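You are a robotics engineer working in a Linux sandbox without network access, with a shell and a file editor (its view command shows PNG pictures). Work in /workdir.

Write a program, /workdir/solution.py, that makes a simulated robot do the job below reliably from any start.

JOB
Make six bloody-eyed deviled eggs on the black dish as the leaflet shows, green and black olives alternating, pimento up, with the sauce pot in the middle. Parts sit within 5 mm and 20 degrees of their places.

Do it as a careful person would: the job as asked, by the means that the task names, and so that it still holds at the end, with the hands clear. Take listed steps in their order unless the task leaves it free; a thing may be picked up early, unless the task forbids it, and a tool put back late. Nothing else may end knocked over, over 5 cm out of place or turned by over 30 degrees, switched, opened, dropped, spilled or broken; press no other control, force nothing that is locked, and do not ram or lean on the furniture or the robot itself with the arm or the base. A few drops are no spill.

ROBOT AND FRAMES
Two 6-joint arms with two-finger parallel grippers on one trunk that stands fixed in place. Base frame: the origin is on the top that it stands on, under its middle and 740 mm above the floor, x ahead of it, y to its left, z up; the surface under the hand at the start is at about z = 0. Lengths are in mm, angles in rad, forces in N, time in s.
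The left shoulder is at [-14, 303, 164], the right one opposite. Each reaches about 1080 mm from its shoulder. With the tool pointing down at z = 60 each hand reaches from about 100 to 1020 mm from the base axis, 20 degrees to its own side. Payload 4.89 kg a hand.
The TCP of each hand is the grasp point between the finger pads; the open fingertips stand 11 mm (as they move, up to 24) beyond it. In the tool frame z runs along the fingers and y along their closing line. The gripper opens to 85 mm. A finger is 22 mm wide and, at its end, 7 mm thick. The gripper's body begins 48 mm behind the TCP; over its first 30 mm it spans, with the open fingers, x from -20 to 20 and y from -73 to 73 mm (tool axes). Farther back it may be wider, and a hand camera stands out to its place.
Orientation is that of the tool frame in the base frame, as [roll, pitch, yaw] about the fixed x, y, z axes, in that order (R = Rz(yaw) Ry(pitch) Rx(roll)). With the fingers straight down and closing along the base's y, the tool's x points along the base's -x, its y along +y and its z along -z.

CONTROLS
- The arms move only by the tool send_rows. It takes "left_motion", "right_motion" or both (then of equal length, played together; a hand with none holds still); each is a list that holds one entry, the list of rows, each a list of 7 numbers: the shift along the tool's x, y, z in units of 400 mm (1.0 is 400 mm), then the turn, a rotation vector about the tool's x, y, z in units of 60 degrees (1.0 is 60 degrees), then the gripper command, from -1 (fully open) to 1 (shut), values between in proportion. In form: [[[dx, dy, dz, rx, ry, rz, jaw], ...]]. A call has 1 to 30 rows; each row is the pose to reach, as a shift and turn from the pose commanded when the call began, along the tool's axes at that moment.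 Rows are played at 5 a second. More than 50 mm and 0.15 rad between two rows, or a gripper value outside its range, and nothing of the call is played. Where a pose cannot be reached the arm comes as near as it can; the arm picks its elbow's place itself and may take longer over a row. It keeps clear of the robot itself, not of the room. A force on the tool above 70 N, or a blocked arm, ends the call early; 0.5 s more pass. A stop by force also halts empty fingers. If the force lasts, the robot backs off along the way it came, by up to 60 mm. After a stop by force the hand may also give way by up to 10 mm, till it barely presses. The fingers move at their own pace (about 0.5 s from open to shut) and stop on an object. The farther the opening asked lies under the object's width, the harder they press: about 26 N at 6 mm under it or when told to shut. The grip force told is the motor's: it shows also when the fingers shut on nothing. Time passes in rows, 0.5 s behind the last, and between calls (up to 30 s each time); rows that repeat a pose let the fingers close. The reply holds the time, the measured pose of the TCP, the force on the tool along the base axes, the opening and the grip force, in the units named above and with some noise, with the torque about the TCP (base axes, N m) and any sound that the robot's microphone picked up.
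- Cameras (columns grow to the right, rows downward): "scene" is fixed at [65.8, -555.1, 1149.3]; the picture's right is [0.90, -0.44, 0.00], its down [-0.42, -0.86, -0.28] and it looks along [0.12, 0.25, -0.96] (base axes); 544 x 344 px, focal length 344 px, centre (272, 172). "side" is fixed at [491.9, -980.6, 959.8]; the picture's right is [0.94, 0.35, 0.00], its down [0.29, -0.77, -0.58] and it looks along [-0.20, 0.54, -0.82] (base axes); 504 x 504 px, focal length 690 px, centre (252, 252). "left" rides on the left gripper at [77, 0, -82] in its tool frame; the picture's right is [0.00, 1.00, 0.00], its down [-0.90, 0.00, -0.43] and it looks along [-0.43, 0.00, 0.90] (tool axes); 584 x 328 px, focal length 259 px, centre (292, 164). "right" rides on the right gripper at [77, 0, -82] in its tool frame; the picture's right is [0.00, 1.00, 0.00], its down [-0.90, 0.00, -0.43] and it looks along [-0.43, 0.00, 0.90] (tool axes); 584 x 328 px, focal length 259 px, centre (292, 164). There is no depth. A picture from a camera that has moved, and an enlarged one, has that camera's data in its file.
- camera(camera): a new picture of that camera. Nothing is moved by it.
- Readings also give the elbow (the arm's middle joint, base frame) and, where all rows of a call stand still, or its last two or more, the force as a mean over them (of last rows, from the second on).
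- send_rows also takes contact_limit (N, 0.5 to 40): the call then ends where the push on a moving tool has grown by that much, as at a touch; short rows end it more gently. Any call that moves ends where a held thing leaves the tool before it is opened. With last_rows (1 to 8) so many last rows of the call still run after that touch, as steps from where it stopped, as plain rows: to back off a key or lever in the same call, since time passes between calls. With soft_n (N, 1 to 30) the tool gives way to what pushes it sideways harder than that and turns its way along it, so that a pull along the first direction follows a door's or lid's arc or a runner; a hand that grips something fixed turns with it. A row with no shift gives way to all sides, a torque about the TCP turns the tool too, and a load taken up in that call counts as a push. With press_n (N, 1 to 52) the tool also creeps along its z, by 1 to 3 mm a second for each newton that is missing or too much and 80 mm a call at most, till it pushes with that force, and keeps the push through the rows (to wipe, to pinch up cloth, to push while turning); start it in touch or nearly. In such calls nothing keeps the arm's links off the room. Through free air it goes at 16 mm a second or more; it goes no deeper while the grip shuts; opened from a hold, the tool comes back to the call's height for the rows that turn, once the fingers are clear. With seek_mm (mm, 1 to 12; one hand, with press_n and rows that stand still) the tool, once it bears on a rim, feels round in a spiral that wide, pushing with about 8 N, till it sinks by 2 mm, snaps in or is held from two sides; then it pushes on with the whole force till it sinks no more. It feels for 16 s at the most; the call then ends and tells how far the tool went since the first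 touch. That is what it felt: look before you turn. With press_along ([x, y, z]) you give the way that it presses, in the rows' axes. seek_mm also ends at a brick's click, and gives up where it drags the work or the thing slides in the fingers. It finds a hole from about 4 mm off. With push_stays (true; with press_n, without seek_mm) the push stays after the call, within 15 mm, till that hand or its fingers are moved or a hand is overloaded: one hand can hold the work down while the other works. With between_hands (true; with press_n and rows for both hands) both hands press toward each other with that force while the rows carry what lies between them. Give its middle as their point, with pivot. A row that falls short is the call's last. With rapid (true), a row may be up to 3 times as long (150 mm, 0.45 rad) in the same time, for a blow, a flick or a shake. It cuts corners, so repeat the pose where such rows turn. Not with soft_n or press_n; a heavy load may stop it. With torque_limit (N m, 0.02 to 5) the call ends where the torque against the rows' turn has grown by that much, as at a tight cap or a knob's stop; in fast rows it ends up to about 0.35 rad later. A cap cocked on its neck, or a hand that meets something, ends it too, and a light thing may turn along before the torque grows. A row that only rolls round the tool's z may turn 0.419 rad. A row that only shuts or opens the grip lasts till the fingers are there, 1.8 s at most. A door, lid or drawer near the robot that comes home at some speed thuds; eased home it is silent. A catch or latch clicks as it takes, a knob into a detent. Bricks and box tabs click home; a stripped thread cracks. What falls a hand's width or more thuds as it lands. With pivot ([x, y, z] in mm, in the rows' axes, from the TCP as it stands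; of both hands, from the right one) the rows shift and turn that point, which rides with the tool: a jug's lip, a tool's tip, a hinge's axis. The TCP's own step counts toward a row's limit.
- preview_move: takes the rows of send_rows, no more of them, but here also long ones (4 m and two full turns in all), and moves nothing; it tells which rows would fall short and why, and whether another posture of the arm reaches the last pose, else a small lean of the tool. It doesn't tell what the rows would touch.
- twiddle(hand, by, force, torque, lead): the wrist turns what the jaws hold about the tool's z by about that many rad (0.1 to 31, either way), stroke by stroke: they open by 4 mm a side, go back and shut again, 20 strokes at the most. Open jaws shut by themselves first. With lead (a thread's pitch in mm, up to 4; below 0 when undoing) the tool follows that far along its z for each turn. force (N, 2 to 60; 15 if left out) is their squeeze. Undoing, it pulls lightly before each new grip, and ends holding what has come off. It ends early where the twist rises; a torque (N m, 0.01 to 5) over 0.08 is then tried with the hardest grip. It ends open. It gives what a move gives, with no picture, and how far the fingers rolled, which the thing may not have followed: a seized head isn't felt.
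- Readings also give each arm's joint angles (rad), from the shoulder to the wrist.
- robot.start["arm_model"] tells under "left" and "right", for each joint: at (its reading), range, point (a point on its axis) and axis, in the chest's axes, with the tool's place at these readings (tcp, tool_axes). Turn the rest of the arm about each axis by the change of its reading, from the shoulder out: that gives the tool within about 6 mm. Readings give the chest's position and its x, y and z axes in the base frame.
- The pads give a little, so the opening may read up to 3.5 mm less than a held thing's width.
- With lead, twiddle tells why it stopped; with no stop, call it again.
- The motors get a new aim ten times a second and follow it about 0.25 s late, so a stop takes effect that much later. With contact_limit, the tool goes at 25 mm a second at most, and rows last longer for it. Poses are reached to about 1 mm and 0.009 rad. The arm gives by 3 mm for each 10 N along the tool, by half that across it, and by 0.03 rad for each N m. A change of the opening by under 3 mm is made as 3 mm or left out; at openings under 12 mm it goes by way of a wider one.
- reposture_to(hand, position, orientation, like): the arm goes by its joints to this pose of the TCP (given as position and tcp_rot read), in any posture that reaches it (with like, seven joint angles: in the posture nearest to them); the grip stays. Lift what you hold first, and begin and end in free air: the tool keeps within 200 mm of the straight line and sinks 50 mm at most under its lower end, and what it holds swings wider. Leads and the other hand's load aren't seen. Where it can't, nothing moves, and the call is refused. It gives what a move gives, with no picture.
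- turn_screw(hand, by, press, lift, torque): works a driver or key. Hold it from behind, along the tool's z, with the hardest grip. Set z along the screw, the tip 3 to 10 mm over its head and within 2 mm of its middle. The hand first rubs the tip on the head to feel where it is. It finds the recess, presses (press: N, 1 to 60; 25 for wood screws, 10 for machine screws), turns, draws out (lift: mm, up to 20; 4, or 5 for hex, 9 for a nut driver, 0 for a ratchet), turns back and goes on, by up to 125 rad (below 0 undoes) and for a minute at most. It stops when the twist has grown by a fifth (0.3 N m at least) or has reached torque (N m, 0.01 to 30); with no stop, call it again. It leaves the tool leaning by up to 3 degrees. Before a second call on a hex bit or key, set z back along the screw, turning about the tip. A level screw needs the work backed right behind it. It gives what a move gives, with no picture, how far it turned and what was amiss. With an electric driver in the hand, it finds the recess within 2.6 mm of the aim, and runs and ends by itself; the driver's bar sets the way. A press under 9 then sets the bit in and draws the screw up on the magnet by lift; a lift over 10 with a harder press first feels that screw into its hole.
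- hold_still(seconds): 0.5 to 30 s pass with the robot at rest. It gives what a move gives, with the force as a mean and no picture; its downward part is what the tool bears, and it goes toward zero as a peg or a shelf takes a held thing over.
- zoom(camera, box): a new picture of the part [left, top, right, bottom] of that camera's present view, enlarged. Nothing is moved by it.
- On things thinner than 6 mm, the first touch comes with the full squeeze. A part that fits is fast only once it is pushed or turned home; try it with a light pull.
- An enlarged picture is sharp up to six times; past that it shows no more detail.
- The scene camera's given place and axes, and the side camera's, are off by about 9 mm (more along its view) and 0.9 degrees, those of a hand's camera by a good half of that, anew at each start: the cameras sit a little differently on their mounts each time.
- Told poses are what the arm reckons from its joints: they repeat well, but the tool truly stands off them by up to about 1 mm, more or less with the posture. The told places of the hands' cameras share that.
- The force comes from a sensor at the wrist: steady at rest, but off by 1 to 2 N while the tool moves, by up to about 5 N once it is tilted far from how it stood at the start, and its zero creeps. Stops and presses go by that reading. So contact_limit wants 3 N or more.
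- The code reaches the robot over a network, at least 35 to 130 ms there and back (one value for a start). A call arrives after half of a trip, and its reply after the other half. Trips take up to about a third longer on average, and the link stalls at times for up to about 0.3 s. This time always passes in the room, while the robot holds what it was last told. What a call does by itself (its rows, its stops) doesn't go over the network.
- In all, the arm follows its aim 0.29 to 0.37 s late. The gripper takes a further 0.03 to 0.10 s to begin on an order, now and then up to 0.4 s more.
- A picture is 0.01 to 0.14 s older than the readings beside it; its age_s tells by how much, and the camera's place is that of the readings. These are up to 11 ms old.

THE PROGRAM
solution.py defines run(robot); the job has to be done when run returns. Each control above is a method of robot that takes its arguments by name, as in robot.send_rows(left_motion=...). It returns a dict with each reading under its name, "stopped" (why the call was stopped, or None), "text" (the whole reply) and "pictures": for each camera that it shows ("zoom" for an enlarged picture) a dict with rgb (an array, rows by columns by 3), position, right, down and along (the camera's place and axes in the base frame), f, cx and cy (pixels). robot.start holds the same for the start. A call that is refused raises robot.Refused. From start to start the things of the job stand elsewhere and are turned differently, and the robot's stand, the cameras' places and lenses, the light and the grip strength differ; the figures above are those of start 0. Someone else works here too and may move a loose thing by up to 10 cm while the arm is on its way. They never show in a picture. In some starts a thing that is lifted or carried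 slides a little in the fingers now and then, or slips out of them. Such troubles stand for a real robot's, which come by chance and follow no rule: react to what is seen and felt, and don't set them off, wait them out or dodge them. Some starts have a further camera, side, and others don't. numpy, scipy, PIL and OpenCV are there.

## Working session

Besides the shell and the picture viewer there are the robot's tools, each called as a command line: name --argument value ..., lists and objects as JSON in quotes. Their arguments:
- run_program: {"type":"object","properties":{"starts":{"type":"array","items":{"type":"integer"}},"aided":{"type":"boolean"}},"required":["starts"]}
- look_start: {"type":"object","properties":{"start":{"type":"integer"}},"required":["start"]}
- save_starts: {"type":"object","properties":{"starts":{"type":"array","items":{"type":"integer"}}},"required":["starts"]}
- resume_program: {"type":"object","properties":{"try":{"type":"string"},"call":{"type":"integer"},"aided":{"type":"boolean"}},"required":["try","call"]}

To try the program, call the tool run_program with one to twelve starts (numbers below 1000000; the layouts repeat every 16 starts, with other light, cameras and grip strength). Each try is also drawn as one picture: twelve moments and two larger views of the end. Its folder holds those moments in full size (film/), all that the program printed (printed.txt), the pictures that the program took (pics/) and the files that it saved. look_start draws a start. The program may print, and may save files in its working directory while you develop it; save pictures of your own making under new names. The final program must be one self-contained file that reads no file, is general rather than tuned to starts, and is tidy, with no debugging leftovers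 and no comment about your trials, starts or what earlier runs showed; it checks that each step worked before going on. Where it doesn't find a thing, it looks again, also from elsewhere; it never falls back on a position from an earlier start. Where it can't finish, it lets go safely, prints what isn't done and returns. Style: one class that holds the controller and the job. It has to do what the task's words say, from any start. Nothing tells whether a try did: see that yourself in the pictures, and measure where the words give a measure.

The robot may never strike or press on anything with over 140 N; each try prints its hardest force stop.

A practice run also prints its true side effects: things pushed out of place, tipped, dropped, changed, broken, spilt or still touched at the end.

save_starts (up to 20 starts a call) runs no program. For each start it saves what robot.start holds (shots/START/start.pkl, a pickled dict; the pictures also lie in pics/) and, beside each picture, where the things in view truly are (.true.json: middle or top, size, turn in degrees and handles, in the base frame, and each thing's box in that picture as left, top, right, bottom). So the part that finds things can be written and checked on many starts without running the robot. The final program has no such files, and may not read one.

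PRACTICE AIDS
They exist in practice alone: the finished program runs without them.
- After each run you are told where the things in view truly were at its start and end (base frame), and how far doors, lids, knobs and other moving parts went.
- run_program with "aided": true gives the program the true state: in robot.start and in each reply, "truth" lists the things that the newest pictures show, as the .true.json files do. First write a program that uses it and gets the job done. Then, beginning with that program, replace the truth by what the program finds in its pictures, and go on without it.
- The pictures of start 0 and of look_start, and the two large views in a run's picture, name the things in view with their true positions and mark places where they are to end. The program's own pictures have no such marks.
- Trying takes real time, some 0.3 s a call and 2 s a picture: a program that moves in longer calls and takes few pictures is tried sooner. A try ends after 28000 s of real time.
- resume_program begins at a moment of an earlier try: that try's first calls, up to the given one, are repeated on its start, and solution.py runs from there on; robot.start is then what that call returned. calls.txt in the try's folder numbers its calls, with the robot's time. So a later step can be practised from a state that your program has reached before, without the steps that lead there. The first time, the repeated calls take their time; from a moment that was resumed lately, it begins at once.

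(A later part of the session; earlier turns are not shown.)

```bash
cd /workdir; for s in 2 9 7 8 0 13; do echo == $s; grep -E '!!|lose_|STOP|INSPECTED|END|text' runs/022_start$s/log.txt | cut -c1-190 | head -9; done; echo == 6; grep -n -E '!!' runs/022_start6/log.txt | cut -c1-150
```

```text
== 2
[761.2]   lower short 0.6 STOP (287.3 -174.5 47.6 | yaw 29 tilt 1) 45.5 20.9
[770.2] INSPECTED ['0.78', '0.79', '0.80', '0.73', '0.72', '0.68', '0.90'] pic 194
[773.7] END cpu 115 rss 270
== 9
[660.4]   text: right hand out of reach, approached as far as the arm can: row 2 (row 2: the arm would meet the robot's body; short by 5.0 mm and 0.017 rad)
[660.4] !! Setback: the hand did not arrive (None) pic 164 ['make', 'fill', 'set_down', 'move', 'follow', 'fail_at'] (190.1 -313.5 144.9 | yaw -95 tilt 8)
[672.3]   lower short 1.5 STOP (399.6 -551.6 32.7 | yaw -12 tilt 32) 17.6 5.0
[806.5] INSPECTED ['0.76', '0.62', '0.75', '0.61', '0.64', '0.64', '0.87'] pic 200
[811.2] END cpu 106 rss 274
== 7
[311.3] !! Setback: the fingers found no egg half pic 75 ['make', 'fill', 'pick', 'squeeze'] (281.8 220.2 30.6 | yaw 87 tilt 9)
[350.3]   lose_sight (264.4 227.5 22.4 | yaw -10 tilt 0.0) 0.08   TRUE ? pic 87
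[350.3] !! Setback: the egg half is not where it was pic 87 ['make', 'fill', 'examine', 'lose_sight'] (307.4 256.5 93.9 | yaw 37 tilt 12)
[854.7] INSPECTED ['0.76', '0.65', '0.81', '0.80', '0.72', '0.68', '0.78'] pic 207
[857.6] END cpu 129 rss 270
== 8
[499.3]   lose_sight (282.5 -359.0 26.6 | yaw -0 tilt 0.0) 0.82   TRUE err [ 0.5 -1.   0.6] yaw -89.0 tilt 0 yolk  pic 123
[499.3] !! Setback: the yolk is not where it was pic 123 ['make', 'fill', 'pick', 'lose_sight'] (282.4 -359.2 84.6 | yaw -60 tilt 9)
[783.8] INSPECTED ['0.74', '0.75', '0.83', '0.76', '0.70', '0.73', '0.88'] pic 203
[786.9] END cpu 105 rss 273
== 0
[740.6]   lower short 0.6 STOP (373.2 -307.6 47.6 | yaw 29 tilt 0) 45.2 17.5
[749.7] INSPECTED ['0.64', '0.78', '0.79', '0.67', '0.76', '0.78', '0.91'] pic 193
[752.8] END cpu 97 rss 271
== 13
[200.9]   lower short 0.7 STOP (264.0 -279.9 40.5 | yaw -28 tilt 9) 41.3 4.6
[695.7] INSPECTED ['0.76', '0.79', '0.77', '0.62', '0.71', '0.76', '0.92'] pic 193
[698.4] END cpu 105 rss 267
== 6
3:[125.9] !! Setback: the dish is not to be seen pic 38 ['make', 'take_stock', 'find_dish'] (292.4 -233.7 161.0 | yaw 102 tilt 26)
46:[367.3] !! Setback: the egg half is not where it was pic 97 ['make', 'fill', 'examine', 'lose_sight'] (238.1 27.4 81.8 | yaw 32 tilt 26)
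151:[813.1] !! Setback: the olive does not sit right pic 217 ['make', 'fill', 'confirm', 'book'] (243.0 -377.7 127.0 | yaw 9 tilt 12)
178:[930.8] !! Setback: the sauce pot slipped out pic 246 ['make', 'fill', 'pick', 'move', 'follow', 'play', 'lose_hold'] (417.1 -579.1 86.8 | yaw -16
180:[995.2] !! Setback: the dish is not to be seen pic 276 ['make', 'fill', 'take_stock', 'find_dish'] (237.6 125.0 344.8 | yaw 40 tilt 14)
181:[1053.4] !! Setback: the dish is not to be seen pic 298 ['make', 'fill', 'take_stock', 'find_dish'] (261.4 204.4 345.2 | yaw 40 tilt 14)
184:[1126.5] !! Setback: no sauce pot was at hand pic 328 ['make', 'fill'] (362.1 -405.9 176.0 | yaw 49 tilt 12)
187:[1193.6] !! Setback: no sauce pot was at hand pic 350 ['make', 'fill'] (362.1 -407.4 180.2 | yaw 49 tilt 12)
190:[1271.5] !! Setback: no sauce pot was at hand pic 378 ['make', 'fill'] (362.4 -405.3 176.9 | yaw 49 tilt 12)
193:[1349.7] !! Setback: no sauce pot was at hand pic 408 ['make', 'fill'] (362.0 -406.8 179.0 | yaw 49 tilt 11)
194:[1399.3] !! Setback: the dish is not to be seen pic 422 ['make', 'fill', 'take_stock', 'find_dish'] (276.0 185.4 345.3 | yaw 40 tilt 14)
197:[1466.7] !! Setback: no sauce pot was at hand pic 450 ['make', 'fill'] (364.8 -294.0 163.4 | yaw 89 tilt 25)
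200:[1552.1] !! Setback: no sauce pot was at hand pic 480 ['make', 'fill'] (362.1 -406.9 177.5 | yaw 49 tilt 12)
201:[1613.7] !! Setback: the dish is not to be seen pic 502 ['make', 'fill', 'take_stock', 'find_dish'] (246.8 212.1 344.9 | yaw 40 tilt 14)
204:[1684.8] !! Setback: no sauce pot was at hand pic 532 ['make', 'fill'] (361.8 -405.7 177.7 | yaw 49 tilt 11)
207:[1744.4] !! Setback: no sauce pot was at hand pic 552 ['make', 'fill'] (362.4 -405.7 176.5 | yaw 49 tilt 12)
210:[1816.5] !! Setback: no sauce pot was at hand pic 580 ['make', 'fill'] (365.4 -294.2 165.1 | yaw 89 tilt 25)
213:[1895.7] !! Setback: no sauce pot was at hand pic 610 ['make', 'fill'] (362.2 -406.5 177.2 | yaw 49 tilt 11)
214:[1945.2] !! Setback: the dish is not to be seen pic 626 ['make', 'fill', 'take_stock', 'find_dish'] (268.3 198.6 345.9 | yaw 40 tilt 14)
217:[2011.6] !! Setback: no sauce pot was at hand pic 654 ['make', 'fill'] (364.7 -293.2 164.3 | yaw 89 tilt 26)
```

```bash
cd /workdir; wc -l src/*; cat src/a_head.py src/b_vision.py
```

```text
   89 src/a_head.py
  341 src/b_vision.py
   72 src/c_things.py
  177 src/d_arm.py
  690 src/e_job.py
   80 src/z_dev.py
 1449 total
"""Six bloody-eyed deviled eggs on the black dish, made with the right hand.

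Lengths are in mm and angles in rad. A pose is a 4 x 4 matrix in the base frame. The frame of a
part lies in the middle of its top face, z up; that of an egg has x along its long axis.
"""
import contextlib
import functools
import itertools
from collections import namedtuple
from types import SimpleNamespace

import cv2
import numpy as np
from scipy import ndimage
from scipy.optimize import least_squares
from scipy.spatial import cKDTree
from scipy.spatial.transform import Rotation

UP = np.array([0.0, 0.0, 1.0])


# ---------------------------------------------------------------------------- poses

def pose(position=(0, 0, 0), rotation=None):
    result = np.eye(4)
    result[:3, 3] = position
    if rotation is not None:
        result[:3, :3] = rotation
    return result


def shift(x=0.0, y=0.0, z=0.0):
    return pose((x, y, z))


def turn(x=0.0, y=0.0, z=0.0):
    return twist((0, 0, 0, x, y, z))


def twist(six):
    """The pose of a shift and a rotation vector."""
    return pose(six[:3], cv2.Rodrigues(np.array(six[3:], float))[0])


def untwist(frame):
    return np.r_[frame[:3, 3], Rotation.from_matrix(frame[:3, :3]).as_rotvec()]


def inverse(frame):
    return pose(-frame[:3, 3] @ frame[:3, :3], frame[:3, :3].T)


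def carry(frame, points):
    return np.asarray(points, float) @ frame[:3, :3].T + frame[:3, 3]


def unit(vectors):
    return vectors / np.linalg.norm(vectors, axis=-1, keepdims=True)


def heading(frame):
    return np.arctan2(frame[1, 0], frame[0, 0])


def slant(frame):
    """The angle between a frame's z and the vertical."""
    return np.arccos(np.clip(frame[2, 2], -1, 1))


def levelled(frame):
    return pose(frame[:3, 3]) @ turn(z=heading(frame))


def gap(a, b):
    """The level distance between two poses."""
    return np.linalg.norm(a[:2, 3] - b[:2, 3])


def angle_between(a, b):
    return np.arccos(np.clip((np.sum(a[:3, :3] * b[:3, :3]) - 1) / 2, -1, 1))


def downward(yaw, lean):
    """A tool that points down. At yaw 0 its camera is on the -x side; a lean lifts that side."""
    return turn(z=yaw) @ turn(y=np.pi + lean)


def ramp(value, zero_at, one_at):
    return np.clip((value - zero_at) / (one_at - zero_at), 0, 1)


# ---------------------------------------------------------------------------- pictures

LOG_SCALE = 8192

# The channels in which things show, from the logarithms of red / green, of green / blue and of light.
CHANNELS = {
    "red": lambda red, yellow, light: red,
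    "yellow": lambda red, yellow, light: yellow,
    "light": lambda red, yellow, light: light,
    "pink": lambda red, yellow, light: np.clip(red, -0.05, 0.6),
    "crimson": lambda red, yellow, light: np.clip(red - 0.6 * yellow, -0.1, 0.5),
    "amber": lambda red, yellow, light: np.clip(
        yellow + np.minimum(red, 0.1) - 2 * np.maximum(red - 0.25, 0), 0.2, 1),
    "dark": lambda red, yellow, light: 2 * np.clip(red, -0.2, 0) - light,
}


def make_view(picture, tool, hidden):
    """A hand camera's picture. hidden: convex bodies in the tool frame that block the sight."""
    told = pose(picture["position"], np.c_[picture["right"], picture["down"], picture["along"]])
    smooth = cv2.GaussianBlur(np.asarray(picture["rgb"], np.float32), (0, 0), 0.6)
    return SimpleNamespace(
        logs=(LOG_SCALE * np.log(smooth + 10)).astype(np.uint16), told=told, camera=told, tool=tool,
        hidden=hidden, free=None, f=picture["f"], size=smooth.shape[1::-1],
        centre=np.array([picture["cx"], picture["cy"]]) - 0.5)


def mount_view(view, mount):
    """Corrects the camera's place by its mounting error and marks the pixels that see the room."""
    view.camera = view.told @ mount
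    view.free = np.full(view.size[::-1], 255, np.uint8)
    for body in view.hidden:
        outline = np.round(project(view, carry(view.tool, body))).astype(np.int32)
        cv2.fillConvexPoly(view.free, cv2.convexHull(outline), 0)
    return view


def lens(view):
    return np.array([[view.f, 0, view.centre[0]], [0, view.f, view.centre[1]], [0, 0, 1]])


def project(view, points):
    local = carry(inverse(view.camera), points)
    return local[..., :2] / np.maximum(local[..., 2:], 1) * view.f + view.centre


def sample(image, pixels, border=cv2.BORDER_REPLICATE):
    flat = np.clip(pixels, -9999, 9999).astype(np.float32).reshape(len(pixels), -1, 2)
    values = cv2.remap(image, flat, None, cv2.INTER_LINEAR, borderMode=border)
    return values.reshape(pixels.shape[:-1] + image.shape[2:])


def in_channel(logs, channel):
    red, green, blue = np.moveaxis(logs.astype(np.float32) / LOG_SCALE, -1, 0)
    return CHANNELS[channel](red - green, green - blue, (red + green + blue) / 3)


def tone(view, channel, points):
    """A channel's values where the picture shows points."""
    return in_channel(sample(view.logs, project(view, points)), channel)


def visible(view, points):
    return sample(view.free, project(view, points), cv2.BORDER_CONSTANT) == 255


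# An outline is an edge of a thing: its points, its outward normals, the colour channel that shows
# it, the sign of the step outwards (0: either), and the slopes of the line of sight towards the
# normal between which it can be seen.
Outline = namedtuple("Outline", "points normals channel sign slopes")


def ring(a, b, z, channel, sign=0, slopes=(-9, 9), count=48):
    angles = np.linspace(0, 2 * np.pi, count, endpoint=False)
    cos, sin = np.cos(angles), np.sin(angles)
    return Outline(np.c_[a * cos, b * sin, np.full(count, z)],
                   unit(np.c_[b * cos, a * sin, np.zeros(count)]), channel, sign, slopes)


def moved(outlines, frame):
    return [line._replace(points=carry(frame, line.points), normals=line.normals @ frame[:3, :3].T)
            for line in outlines]


LEAST_STEP = {"light": 0.05, "red": 0.08, "yellow": 0.1}


def trace(view, line, frame, reach):
    """Seeks the picture's edge near each point of an outline that is in sight.

    Gives for each point: itself, the way across the edge, how far that way the edge lies, whether
    there is one, and the size of a pixel there.
    """
    points, normals = carry(frame, line.points), line.normals @ frame[:3, :3].T
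    back = view.camera[:3, 3] - points
    rise = back @ frame[:3, 2]
    slope = np.sum(back * normals, axis=1) / np.maximum(rise, 1e-6)
    seen = (rise > 0.15 * np.linalg.norm(back, axis=1)) & (slope > line.slopes[0])
    seen &= (slope < line.slopes[1]) & visible(view, points)
    if not seen.any():
        return np.zeros((0, 9))
    along = np.cross(frame[:3, 2], normals[seen])
    across = unit(np.cross(along, back[seen]))
    pixel = max(np.mean(-back[seen] @ view.camera[:3, 2]) / view.f, 0.15)
    reach = max(reach, 1.5 * pixel)
    steps = np.arange(-int(reach / pixel) - 4, int(reach / pixel) + 5) * pixel
    comb = (points[seen, None, None] + steps[:, None, None] * across[:, None, None]
            + np.array([-1.5, 0, 1.5])[:, None] * pixel * along[:, None, None])
    profile = tone(view, line.channel, comb).mean(axis=2)
    step = 3.5 * ndimage.gaussian_filter1d(profile, 1.1, axis=1, order=1, mode="nearest")
    step = line.sign * step if line.sign else np.abs(step)
    before, here, after = step[:, 2:-4], step[:, 3:-3], step[:, 4:-2]
    peak = (here >= before) & (here > after) & (here > LEAST_STEP[line.channel])
    merit = peak * np.sqrt(np.abs(here)) * np.exp(-(steps[3:-3] / reach) ** 2)
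    best = np.arange(len(merit)), merit.argmax(axis=1)
    bend = np.maximum(2 * here[best] - before[best] - after[best], 1e-6)
    offset = steps[3:-3][best[1]] + pixel * np.clip((after - before)[best] / (2 * bend), -1, 1)
    return np.c_[line.points[seen], across, offset, peak[best], np.full(len(offset), pixel)]


def agreement(edges):
    """The share of traced points whose edge lies where the outline says."""
    if len(edges) < 12:
        return 0.0
    return np.mean((edges[:, 7] > 0) & (np.abs(edges[:, 6]) < 0.35 + 0.6 * edges[:, 8]))


def trace_all(views, outlines, frame, reach):
    return np.vstack([trace(view, line, frame, reach) for view in views for line in outlines])


def fit(views, outlines, start, slack, reaches=(4, 3, 2, 1.2, 1)):
    """Moves a thing from start till its outlines lie on the pictures' edges.

    slack: how far it may plausibly be off along and about its own axes.
    Gives the pose and the agreement there, which is nil if the fit has run away.
    """
    frame, stiffness = start, np.diag(1 / np.square(slack))
    for reach in reaches:
        edges = trace_all(views, outlines, frame, reach)
        edges = edges[edges[:, 7] > 0]
        points, across = edges[:, :3], edges[:, 3:6]
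        goal = np.sum(carry(frame, points) * across, axis=1) + edges[:, 6]
        for tolerance in (reach, 0.6 * reach, 0.35 * reach, 0.25 * reach):
            error = goal - np.sum(carry(frame, points) * across, axis=1)
            local = across @ frame[:3, :3]
            slopes = np.c_[local, np.cross(points, local)]
            weights = 2 / (1 + (error / np.maximum(tolerance, edges[:, 8])) ** 2) ** 2
            strain = untwist(inverse(frame) @ start)
            frame = frame @ twist(np.linalg.solve(
                slopes.T * weights @ slopes + stiffness,
                slopes.T @ (weights * error) + stiffness @ strain))
    if slant(frame) > 0.95 or np.linalg.norm((frame - start)[:3, 3]) > 6 + 2 * slack[0]:
        return start, 0.0
    return frame, agreement(trace_all(views, outlines, frame, 1.5))


def best_fit(views, outlines, starts, slack, enough, best=(None, -1)):
    """The best of the fits from several starts; it ends early at one that agrees well enough."""
    for start in starts:
        if best[1] > enough:
            break
        best = max(best, fit(views, outlines, start, slack, (6, 4, 3, 2, 1.2, 1)), key=lambda found: found[1])
    return best


# A pattern is a thing's colour seen from above: the channel, the half axes of ovals on which it is
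# high and of those on which it is low, the least contrast between them, and the cell of the search.
Pattern = namedtuple("Pattern", "channel high low least cell")


@functools.lru_cache(maxsize=None)
def oval(a, b, count=32):
    return ring(a, b, 0, None, count=count).points


def contrast(view, pattern, frame):
    """How well a pattern shows at a pose; None where most of it is out of sight."""
    levels = []
    for size in pattern.high + pattern.low:
        points = carry(frame, oval(*size))
        seen = visible(view, points)
        if seen.mean() < 0.55:
            return None
        values = tone(view, pattern.channel, points[seen])
        levels.append(np.percentile(values, 30 if size in pattern.high else 70))
    return min(levels[:len(pattern.high)]) - max(levels[len(pattern.high):])


def plan_view(view, channel, corner, shape, cell):
    """A channel laid out on a level grid that begins at corner, and which of its cells are seen."""
    grid = np.c_[(0, cell, 0), (cell, 0, 0), corner - view.camera[:3, 3]]
    warp = functools.partial(cv2.warpPerspective, M=lens(view) @ view.camera[:3, :3].T @ grid,
                             dsize=shape[::-1], flags=cv2.INTER_LINEAR | cv2.WARP_INVERSE_MAP)
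    return warp(in_channel(view.logs, channel)), warp(view.free) == 255


def spot(view, pattern, z, middle, radius):
    """The places within radius of middle where one picture shows a pattern: [(contrast, pose)]."""
    half = int(max(max(pattern.low)) / pattern.cell) + 2
    margin = radius + half * pattern.cell
    under = view.camera[:2, 3] + 0.5 * view.camera[:2, 2] * view.camera[2, 3]
    low = np.maximum(np.subtract(middle, margin), under - 1.4 * view.camera[2, 3])
    high = np.minimum(np.add(middle, margin), under + 1.4 * view.camera[2, 3])
    if np.any(high - low < 2 * half * pattern.cell):
        return []
    shape = tuple(((high - low) / pattern.cell).astype(int).tolist())
    image, seen = plan_view(view, pattern.channel, np.r_[low, z], shape, pattern.cell)
    if not seen.any():
        return []
    image[~seen] = np.median(image[seen])

    def response(yaw):
        kernel = np.zeros((2 * half + 1, 2 * half + 1), np.float32)
        for sizes, sign in ((pattern.high, 1), (pattern.low, -1)):
            for size in sizes:
                cells = np.round(carry(turn(z=yaw), oval(*size, 96))[:, :2] / pattern.cell)
                np.add.at(kernel, tuple(cells.astype(int).T + half), sign / 96 / len(sizes))
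        return cv2.filter2D(image, -1, kernel, borderType=cv2.BORDER_REPLICATE)

    is_round = all(a == b for a, b in pattern.high)
    yaws = np.arange(1 if is_round else 8) * np.pi / 8
    scores = np.array([response(yaw) for yaw in yaws])
    score = cv2.GaussianBlur(scores.max(axis=0), (0, 0), 0.8)
    peaks = score == cv2.dilate(score, np.ones((half, half), np.uint8))
    found = []
    for i, j in zip(*np.nonzero(peaks & (score > pattern.least))):
        frame = shift(*(low + pattern.cell * np.array([i, j])), z) @ turn(z=yaws[scores[:, i, j].argmax()])
        if np.linalg.norm(frame[:2, 3] - middle) < radius:
            found.append((contrast(view, pattern, frame) or 0, frame))
    return [(value, frame) for value, frame in found if value > pattern.least]


def sight(views, pattern, z, middle, radius):
    """The things that show a pattern in two or more pictures, best first: [(weight, pose)].

    Their height comes from where the lines of sight meet.
    """
    spots = [(value, k, frame) for k, view in enumerate(views)
             for value, frame in spot(view, pattern, z, middle, radius)]
    spots.sort(key=lambda entry: -entry[0])
    things = []
    while spots:
        first = spots[0][2]
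        near = [gap(frame, first) < 10 + 2 * pattern.cell for _, _, frame in spots]
        group = {k: (value, frame) for (value, k, frame), close in zip(spots[::-1], near[::-1]) if close}
        spots = [entry for entry, close in zip(spots, near) if not close]
        if len(group) < 2:
            continue
        normal, goal = 1e-3 * np.outer(UP, UP), 1e-3 * z * UP
        for k, (_, frame) in group.items():
            ray = unit(frame[:3, 3] - views[k].camera[:3, 3])
            normal = normal + np.eye(3) - np.outer(ray, ray)
            goal = goal + frame[:3, 3] - ray * (ray @ frame[:3, 3])
        things.append((sum(value for value, _ in group.values()),
                       pose(np.linalg.solve(normal, goal), first[:3, :3])))
    return sorted(things, key=lambda thing: -thing[0])


def singly(pairs):
    return [view for pair in pairs for view in pair]


def stereo_points(first, second):
    """The points that two pictures agree on; the second is taken to the right of the first."""
    baseline = second.camera[:3, 3] - first.camera[:3, 3]
    right = unit(baseline)
    down = unit(np.cross(first.camera[:3, 2], right))
    common = pose(first.camera[:3, 3], np.c_[right, down, np.cross(right, down)])
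    size, most = first.size, 112
    images, free, slopes = [], [], []
    for view in (first, second):
        warp = lens(first) @ common[:3, :3].T @ view.camera[:3, :3] @ np.linalg.inv(lens(view))
        image = cv2.convertScaleAbs(np.exp(view.logs.astype(np.float32) / LOG_SCALE) - 10)
        image = cv2.warpPerspective(image, warp, size, borderMode=cv2.BORDER_REPLICATE)
        images.append(cv2.copyMakeBorder(image, 0, 0, most, 0, cv2.BORDER_CONSTANT))
        free.append(cv2.warpPerspective(cv2.erode(view.free, np.ones((9, 9))), warp, size))
        grey = np.log(cv2.cvtColor(image, cv2.COLOR_RGB2GRAY).astype(np.float32) + 20)
        slopes.append(cv2.Sobel(grey, -1, 1, 0) / 8)
    matcher = cv2.StereoSGBM_create(0, most, 5, P1=600, P2=4000, disp12MaxDiff=1, uniquenessRatio=12,
                                    speckleWindowSize=60, speckleRange=1, mode=cv2.STEREO_SGBM_MODE_HH4)
    disparity = matcher.compute(*images)[:, most:] / 16
    rows, columns = np.indices(disparity.shape)
    partner = np.dstack([columns - disparity, rows])
    here, there = slopes[0], sample(slopes[1], partner)
    both, own, other = (cv2.blur(product, (7, 7)) for product in (here * there, here ** 2, there ** 2))
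    good = (disparity > 8) & (np.abs(here) > 0.02) & (both > 0.8 * np.sqrt(np.abs(own * other)))
    good &= (free[0] == 255) & (sample(free[1], partner) == 255) & (partner[..., 0] > 4)
    rays = np.c_[columns[good], rows[good], np.ones(good.sum())] @ np.linalg.inv(lens(first)).T
    return carry(common, rays * (first.f * np.linalg.norm(baseline) / disparity[good])[:, None])


def standing_points(pair):
    """The points of a stereo pair that surely lie above the table and the flat things on it."""
    points = stereo_points(*pair)
    first, second = (view.camera[:3, 3] for view in pair)
    blur = np.sum((points - first) ** 2, axis=1) / (pair[0].f * np.linalg.norm(second - first))
    points = points[(points[:, 2] > 13 + 0.5 * blur) & (points[:, 2] < 400)]
    return points[cKDTree(points).query_ball_point(points, 6, return_length=True) >= 4]


def columns(clouds):
    """Points that fill the room under what two of the clouds, or a wide patch of one, show."""
    trees = [cKDTree(cloud) for cloud in clouds]
    kept = [np.zeros((0, 3))]
    for cloud in filter(len, clouds):
        witnesses = sum(np.isfinite(tree.query(cloud, distance_upper_bound=8)[0]) for tree in trees)
        cells = tuple(((cloud - cloud.min(axis=0)) // 12).astype(int).T)
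        filled = np.zeros(np.max(cells, axis=1) + 1, bool)
        filled[cells] = True
        patches = ndimage.label(filled, np.ones((3, 3, 3)))[0]
        wide = np.bincount(patches.ravel())[patches[cells]] > 40
        kept.append(cloud[(witnesses > 1) | wide & (cloud[:, 2] > 45)])
    tops = {}
    for x, y, z in sorted(np.vstack(kept).tolist(), key=lambda point: point[2]):
        cell = 5 if z < 60 else 10
        tops[round(x / cell) * cell, round(y / cell) * cell] = z
    return np.reshape([(x, y, z) for (x, y), top in tops.items()
                       for z in np.arange(top, 0, -12 - top / 20)], (-1, 3))


def solve_mount(sightings, places):
    """The camera's mounting error that lets the lines of sight to each thing meet.

    sightings: (view, the thing's number, its pixel). Gives the mount and the typical miss in mm.
    """
    def misses(unknown):
        mount, points = twist(unknown[:6]), unknown[6:].reshape(-1, 3)
        result = []
        for view, number, pixel in sightings:
            local = carry(inverse(view.told @ mount), points[number])
            result.append(local[:2] - local[2] * (pixel - view.centre) / view.f)
        return np.concatenate(result)

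    start = np.r_[np.zeros(6), np.ravel(places)]
    spread = np.r_[5, 5, 5, 0.01, 0.01, 0.01, np.full(len(start) - 6, 20)]
    best = least_squares(lambda unknown: np.r_[misses(unknown) / 0.25, (unknown - start) / spread],
                         start, x_scale=spread, loss="cauchy", f_scale=2, max_nfev=40).x
    return twist(best[:6]), np.median(np.abs(misses(best)))
```

```bash
cd /workdir; cat src/c_things.py
```

```text
# ---------------------------------------------------------------------------- the things

# size: length, width and height. rim and hollow: its outlines; what is put into it hides the second.
# rise: how far its top stands over that of what it sits in. The pads bear on it at contact below its
# top, their lowest corner reaches depth below it, and they shut by squeeze more than its width.
Kind = namedtuple("Kind", "name size rim hollow patterns rise contact depth squeeze")

EGG = Kind("egg half", (55, 42, 20),
           [ring(24.6, 18.25, 0, "red", 1), ring(27, 20.5, 0, "red", -1, (-9, 0.1))],
           [ring(14.05, 14.05, 0, "light"), ring(8.45, 8.45, -8.5, "light", 0, (-9, 0.4), 24)],
           [Pattern("pink", [(25.8, 19.4)], [(19.5, 15), (32, 26)], 0.02, 2)]
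           + [Pattern("pink", [band], [(5, 5), (34, 30)], 0.08, 2.5)
              for band in ((25, 15), (21.5, 18.5))],
           rise=13, contact=2, depth=10, squeeze=2.6)
YOLK = Kind("yolk", (29, 29, 22),
            [ring(13, 13, 0, "light", count=24)],
            [ring(10.35, 10.35, 0, "light"), ring(8.1, 8.1, -4.5, "light", 0, (-9, 0.2))],
            [Pattern("amber", [(4, 4), (10.5, 10.5)], [(20, 20)], 0.15, 2)],
            rise=14, contact=4, depth=12, squeeze=2.4)
OLIVE = Kind("olive", (18, 18, 14),
             [ring(4.15, 4.15, 0, "red", -1, count=40), ring(8.83, 8.83, -0.5, "light", 0, (-9, 0.02)),
              ring(8.8, 8.8, -5.5, "light", 0, (0.02, 0.3))], [],
             [Pattern("pink", [(1.5, 1.5)], [(7, 7), (11, 11)], 0.1, 1.2)],
             rise=9, contact=2, depth=7.5, squeeze=1.8)
POT = Kind("sauce pot", (46, 46, 36),
           [ring(23, 23, 0, "light", -1), ring(19.9, 19.9, 0, "light", 1),
            ring(19.6, 19.6, -6.2, "red", -1, (-9, -0.05))], [],
           [Pattern("crimson", [(6, 6), (14, 14)], [(27, 27)], 0.12, 2.5)],
           rise=29, contact=2, depth=18, squeeze=6)

DISH_RADIUS, DISH_TOP = 110, 15
DISH_PATTERN = Pattern("dark", [(38, 38), (98, 98)], [(122, 122)], 0.1, 4)
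DISH_RIM = [ring(108.6, 108.6, 0, "light", 0, (-9, 0), 96), ring(109, 109, -12, "light", 0, (0.1, 9), 96)]
DISH_MIDDLE = [ring(21.4, 21.4, 0, "light")]
WELL = [ring(25.2, 19.3, 0, "light", count=32), ring(16.5, 12.6, -7, "light", 0, (-9, 0.7), 24)]
WELLS = [turn(z=k * np.pi / 3) @ shift(68) for k in range(6)]


def hull(kind, frame):
    """Points on a part's outside."""
    length, width, height = kind.size
    rings = [share * oval(length / 2, width / 2) - z * height * UP
             for share, z in ((0.3, 0), (0.7, 0), (1, 0), (0.95, 0.4), (0.6, 1))]
    return carry(frame, np.vstack(rings))


def nearest(views, point, count):
    """The pictures that show a point largest."""
    showing = [view for view in views if visible(view, [point])[0]]
    return sorted(showing, key=lambda view: np.linalg.norm(view.camera[:3, 3] - point) / view.f)[:count]


def measure(views, kind, guess, enough):
    """The pose of a part near guess and the agreement there; it is level unless clearly askew."""
    outlines, spin = kind.rim + kind.hollow, 0.5 if kind.size[0] > kind.size[1] else 0.01
    flat, free = (6, 6, 6, 1e-3, 1e-3, spin), (6, 6, 6, 0.3, 0.3, spin)
    starts = [pose(step) @ levelled(guess) for step in np.vstack([np.zeros(3), oval(3, 3, 6)])]
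    level = best_fit(views, outlines, starts, flat, enough)
    tips = np.vstack([oval(0.4, 0.4, 8), oval(0.75, 0.75, 8)]) if level[1] <= enough else []
    starts = [guess, level[0]] + [levelled(guess) @ turn(*tip) for tip in tips]
    askew = best_fit(views, outlines, starts, free, enough)
    askew = best_fit(views, outlines, [askew[0] @ turn(*tip / 2) for tip in tips[:8:2]], free, enough, askew)
    level = best_fit(views, outlines, [levelled(askew[0])], flat, askew[1], level)
    return level if level[1] > askew[1] - 0.07 else askew


def tint(views, frame):
    """How yellow the flesh round an olive's pimento is."""
    flesh = carry(frame, oval(6.5, 6.5))
    return np.median([np.median(tone(view, "yellow", flesh)) for view in views] or [0])
```

```bash
cd /workdir; cat src/d_arm.py
```

```text
# ---------------------------------------------------------------------------- the right arm

SHOULDER = np.array([60.0, -420.0, 164.0])
UPPER_ARM, FOREARM, SIDE_STEP, WRIST, HAND = 425, 392, 134, 100, 242
LINK_RADIUS = 55
WIDE_OPEN = 85
ROW_UNITS = np.array([400, 400, 400, np.pi / 3, np.pi / 3, np.pi / 3])
ROOMY = 25
SELF_MARGINS = np.array([35, 35, 35, 35, 35, 14])

LEFT_PARKING = (400, 520, 420)

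# What the robot keeps its distance from, as rows of balls (the middle and the radius of each):
# the camera mast with the upper part of the parked left arm, and the right arm's own base.
TALL = np.vstack([np.linspace((-12, 0, 118, 10), (-255, 0, 905, 24), 40),
                  np.linspace((143, 315, 164, 60), (26, 222, 562, 60), 10)])
ARM_BASE = np.linspace((60, -420, 0, 76), (60, -420, 164, 68), 9)

# Points on the mast's foot and on the plate over it.
MAST_FOOT = np.vstack([oval(r, r, 48) + z * UP for r, z in ((53, 10), (53, 30), (53, 50), (45, 70), (40, 85))]
                      + [np.mgrid[-110:79:24j, -29:29:9j, 86:110:3j].reshape(3, -1).T])


def wrap(angle):
    return (angle + np.pi) % (2 * np.pi) - np.pi


def radius(frame):
    return np.linalg.norm(frame[:2, 3] - SHOULDER[:2])


def bearing(point):
    return np.arctan2(point[1] - SHOULDER[1], point[0] - SHOULDER[0])


def fingertip(opening):
    """How far the fingers reach beyond the TCP."""
    return 24 - 57.15 * (1 - np.sqrt(1 - ((opening / 2 - 5.2) / 57.15) ** 2))


def hand_boxes(opening):
    """The half of the hand on the tool's +y side, as low and high corners of boxes.

    The pad comes first, the camera last.
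    """
    pad, tip = opening / 2, fingertip(opening)
    return np.array([((-11, pad, tip - 38), (11, pad + 7.5, tip)),
                     ((-14, pad + 2, tip - 42), (14, pad + 16, tip - 17)),
                     ((-21, pad - 5, tip - 64), (21, pad + 32, tip - 36)),
                     ((-24, 0, -100), (24, 77, -48)),
                     ((-44, 0, -160), (44, 48, -72)),
                     ((44, 0, -128), (112, 28, -66))])


def corners(boxes):
    """The corners of such boxes and of their mirror images."""
    half = np.where(np.indices((2, 2, 2)).reshape(3, 8).T, boxes[:, 1:], boxes[:, :1])
    return np.vstack([half, half * (1, -1, 1)])


def distances(tool, boxes, points):
    """How far each point is from each such box or its mirror image."""
    local = carry(inverse(tool), points)[:, None]
    local[..., 1] = np.abs(local[..., 1])
    return np.linalg.norm(np.maximum(np.maximum(boxes[:, 0] - local, local - boxes[:, 1]), 0), axis=2)


def posture(tool):
    """How the arm stands, elbow up, with the TCP at a pose; None where it cannot.

    Gives the turn of its base, the roll of its hand, how much nearer to itself the robot would let
    it come, and points along its outer links.
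    """
    wrist = tool[:3, 3] - HAND * tool[:3, 2]
    reach = np.linalg.norm((wrist - SHOULDER)[:2])
    if reach < SIDE_STEP + 40:
        return None
    swing = bearing(wrist) - np.arcsin(SIDE_STEP / reach)
    out, side = turn(z=swing)[:3, :2].T
    axis = unit(np.cross(tool[:3, 2], side))
    knuckle = wrist - WRIST * axis
    ahead, high = (knuckle - SHOULDER) @ out, knuckle[2] - SHOULDER[2]
    cosine = (ahead ** 2 + high ** 2 - UPPER_ARM ** 2 - FOREARM ** 2) / (2 * UPPER_ARM * FOREARM)
    roll = np.arctan2(tool[:3, 0] @ np.cross(axis, tool[:3, 2]), -tool[:3, 0] @ axis)
    if not -0.925 < cosine < 0.95 or max(abs(roll), abs(swing)) > 2.95 or abs(tool[:3, 2] @ side) > 0.9:
        return None
    bend = np.arccos(cosine)
    lift = np.arctan2(ahead, high) - np.arctan2(FOREARM * np.sin(bend), UPPER_ARM + FOREARM * cosine)
    elbow = SHOULDER + UPPER_ARM * (np.sin(lift) * out + np.cos(lift) * UP)
    upper_arm = np.vstack([SHOULDER + SIDE_STEP / 2 * side, elbow,
                           np.linspace(SHOULDER, elbow, 18) + SIDE_STEP * side])
    body = np.vstack([TALL, ARM_BASE, np.c_[upper_arm, np.full(len(upper_arm), LINK_RADIUS)]])
    from_hand = distances(tool, hand_boxes(WIDE_OPEN), body[:, :3]) - body[:, 3:] - SELF_MARGINS
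    links = [(wrist + 70 * tool[:3, 2], wrist - 10 * tool[:3, 2]), (wrist, knuckle),
             (knuckle, knuckle - 145 * side), (knuckle - SIDE_STEP * side, elbow)]
    spine = np.vstack([np.linspace(first, last, 8) for first, last in links])
    from_links = np.linalg.norm(np.vstack([upper_arm, spine])[:, None] - TALL[:, :3], axis=2) - TALL[:, 3]
    spare = min(from_hand.min(), from_links.min() - LINK_RADIUS - SELF_MARGINS[0])
    return SimpleNamespace(swing=swing, roll=roll, spare=spare, spine=spine) if spare > 0 else None


def clearance(tool, boxes, obstacles, wall, working=False):
    """The least distance, up to ROOMY, from hand and arm to the obstacles, the table and the wall.

    A working hand may come close to whatever lies under its fingertips.
    """
    arm = posture(tool)
    if arm is None:
        return -ROOMY
    hand = carry(tool, corners(boxes)).reshape(-1, 3)
    low, high = hand.min(axis=0), hand.max(axis=0)
    room = min(ROOMY, wall - high[0], (ROOMY if working else 1) * low[2])
    near = obstacles.data[obstacles.query_ball_point((low + high) / 2, np.linalg.norm(high - low) / 2 + ROOMY)]
    floor = low - (ROOMY, ROOMY, 0.5 if working else ROOMY)
    near = near[np.all((near > floor) & (near < high + ROOMY), axis=1)]
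    room = distances(tool, boxes, near).min(initial=room)
    apart = obstacles.query(arm.spine, distance_upper_bound=LINK_RADIUS + ROOMY)[0].min()
    return min(room, min(apart, wall - arm.spine[:, 0].max(), arm.spine[:, 2].min()) - LINK_RADIUS)


def sweep(start, goal, step):
    """Poses up to step apart that lead from start to goal, swinging round the shoulder."""
    def polar(tool):
        yaw = np.arctan2(-tool[0, 1], tool[1, 1])
        arm = posture(tool)
        about = arm.swing - arm.roll if arm else bearing(tool[:3, 3]) - 0.6
        lean = untwist(inverse(downward(yaw, 0)) @ tool)[3:]
        return np.r_[bearing(tool[:3, 3]), radius(tool), tool[2, 3], about + wrap(yaw - about), lean]

    first, last = polar(start), polar(goal)
    change = last - first
    length = np.linalg.norm((change[0] * max(first[1], last[1]), change[1], change[2]))
    angle = abs(change[3]) + np.linalg.norm(change[4:])
    count = int(max(length / step, angle / min(0.14, step / 100))) + 1
    return [shift(*SHOULDER[:2]) @ shift(r * np.cos(a), r * np.sin(a), z) @ downward(yaw, 0) @ turn(*lean)
            for a, r, z, yaw, *lean in np.linspace(first, last, count + 1)[1:]]


def detours(start, goal):
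    """The corners of ways from start to goal: straight, then ever higher, also by the open middle."""
    def over(tool, z):
        return shift(z=z - tool[2, 3]) @ tool

    def in_the_open(tool, z):
        angle = bearing(tool[:3, 3])
        return (shift(*SHOULDER[:2]) @ turn(z=min(angle, 0.85)) @ shift(360, 0, z)
                @ turn(z=-angle) @ pose(rotation=tool[:3, :3]))

    yield [start, goal]
    heights = max(start[2, 3], goal[2, 3]) + np.array([0, 30, 80, 160, 280])
    for z in heights:
        yield [start, over(start, z), over(goal, z), goal]
        yield [start, over(start, z), in_the_open(start, z), in_the_open(goal, z), over(goal, z), goal]
    for z in heights[1:]:
        yield [start, in_the_open(start, z), in_the_open(goal, z), goal]


def grips(kind):
    """The ways to hold a part, handiest first: the tool in the part's frame, the width and a cost."""
    length, width, _ = kind.size
    result = []
    for angle, lean, less in itertools.product(
            np.arange(0, 360, 15), (0, 9, -9, 18, -18, 26, -26, 33, -33, 40, -40), (0, 3)):
        angle, lean = np.radians(angle), np.radians(lean)
        across = np.hypot(length * np.sin(angle), width * np.cos(angle))
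        aside = 5 * np.clip(lean / 0.35, -1, 1)
        margin = (kind.depth - less - kind.contact - (11 - abs(aside)) * np.sin(abs(lean))) / np.cos(lean)
        cost = 2 * abs(lean) + 0.5 * less
        if length > width:
            cost += 0.3 * np.sin(angle) ** 2 + 2.5 * np.sqrt(abs(np.sin(2 * angle)))
        if margin > 2:
            tool = shift(z=-kind.contact) @ downward(angle, lean) @ shift(aside, 0, margin - fingertip(across))
            result.append(SimpleNamespace(tool=tool, width=across, cost=cost,
                                          family=(lean, less, angle if length > width else 0)))
    return sorted(result, key=lambda grip: grip.cost)
```

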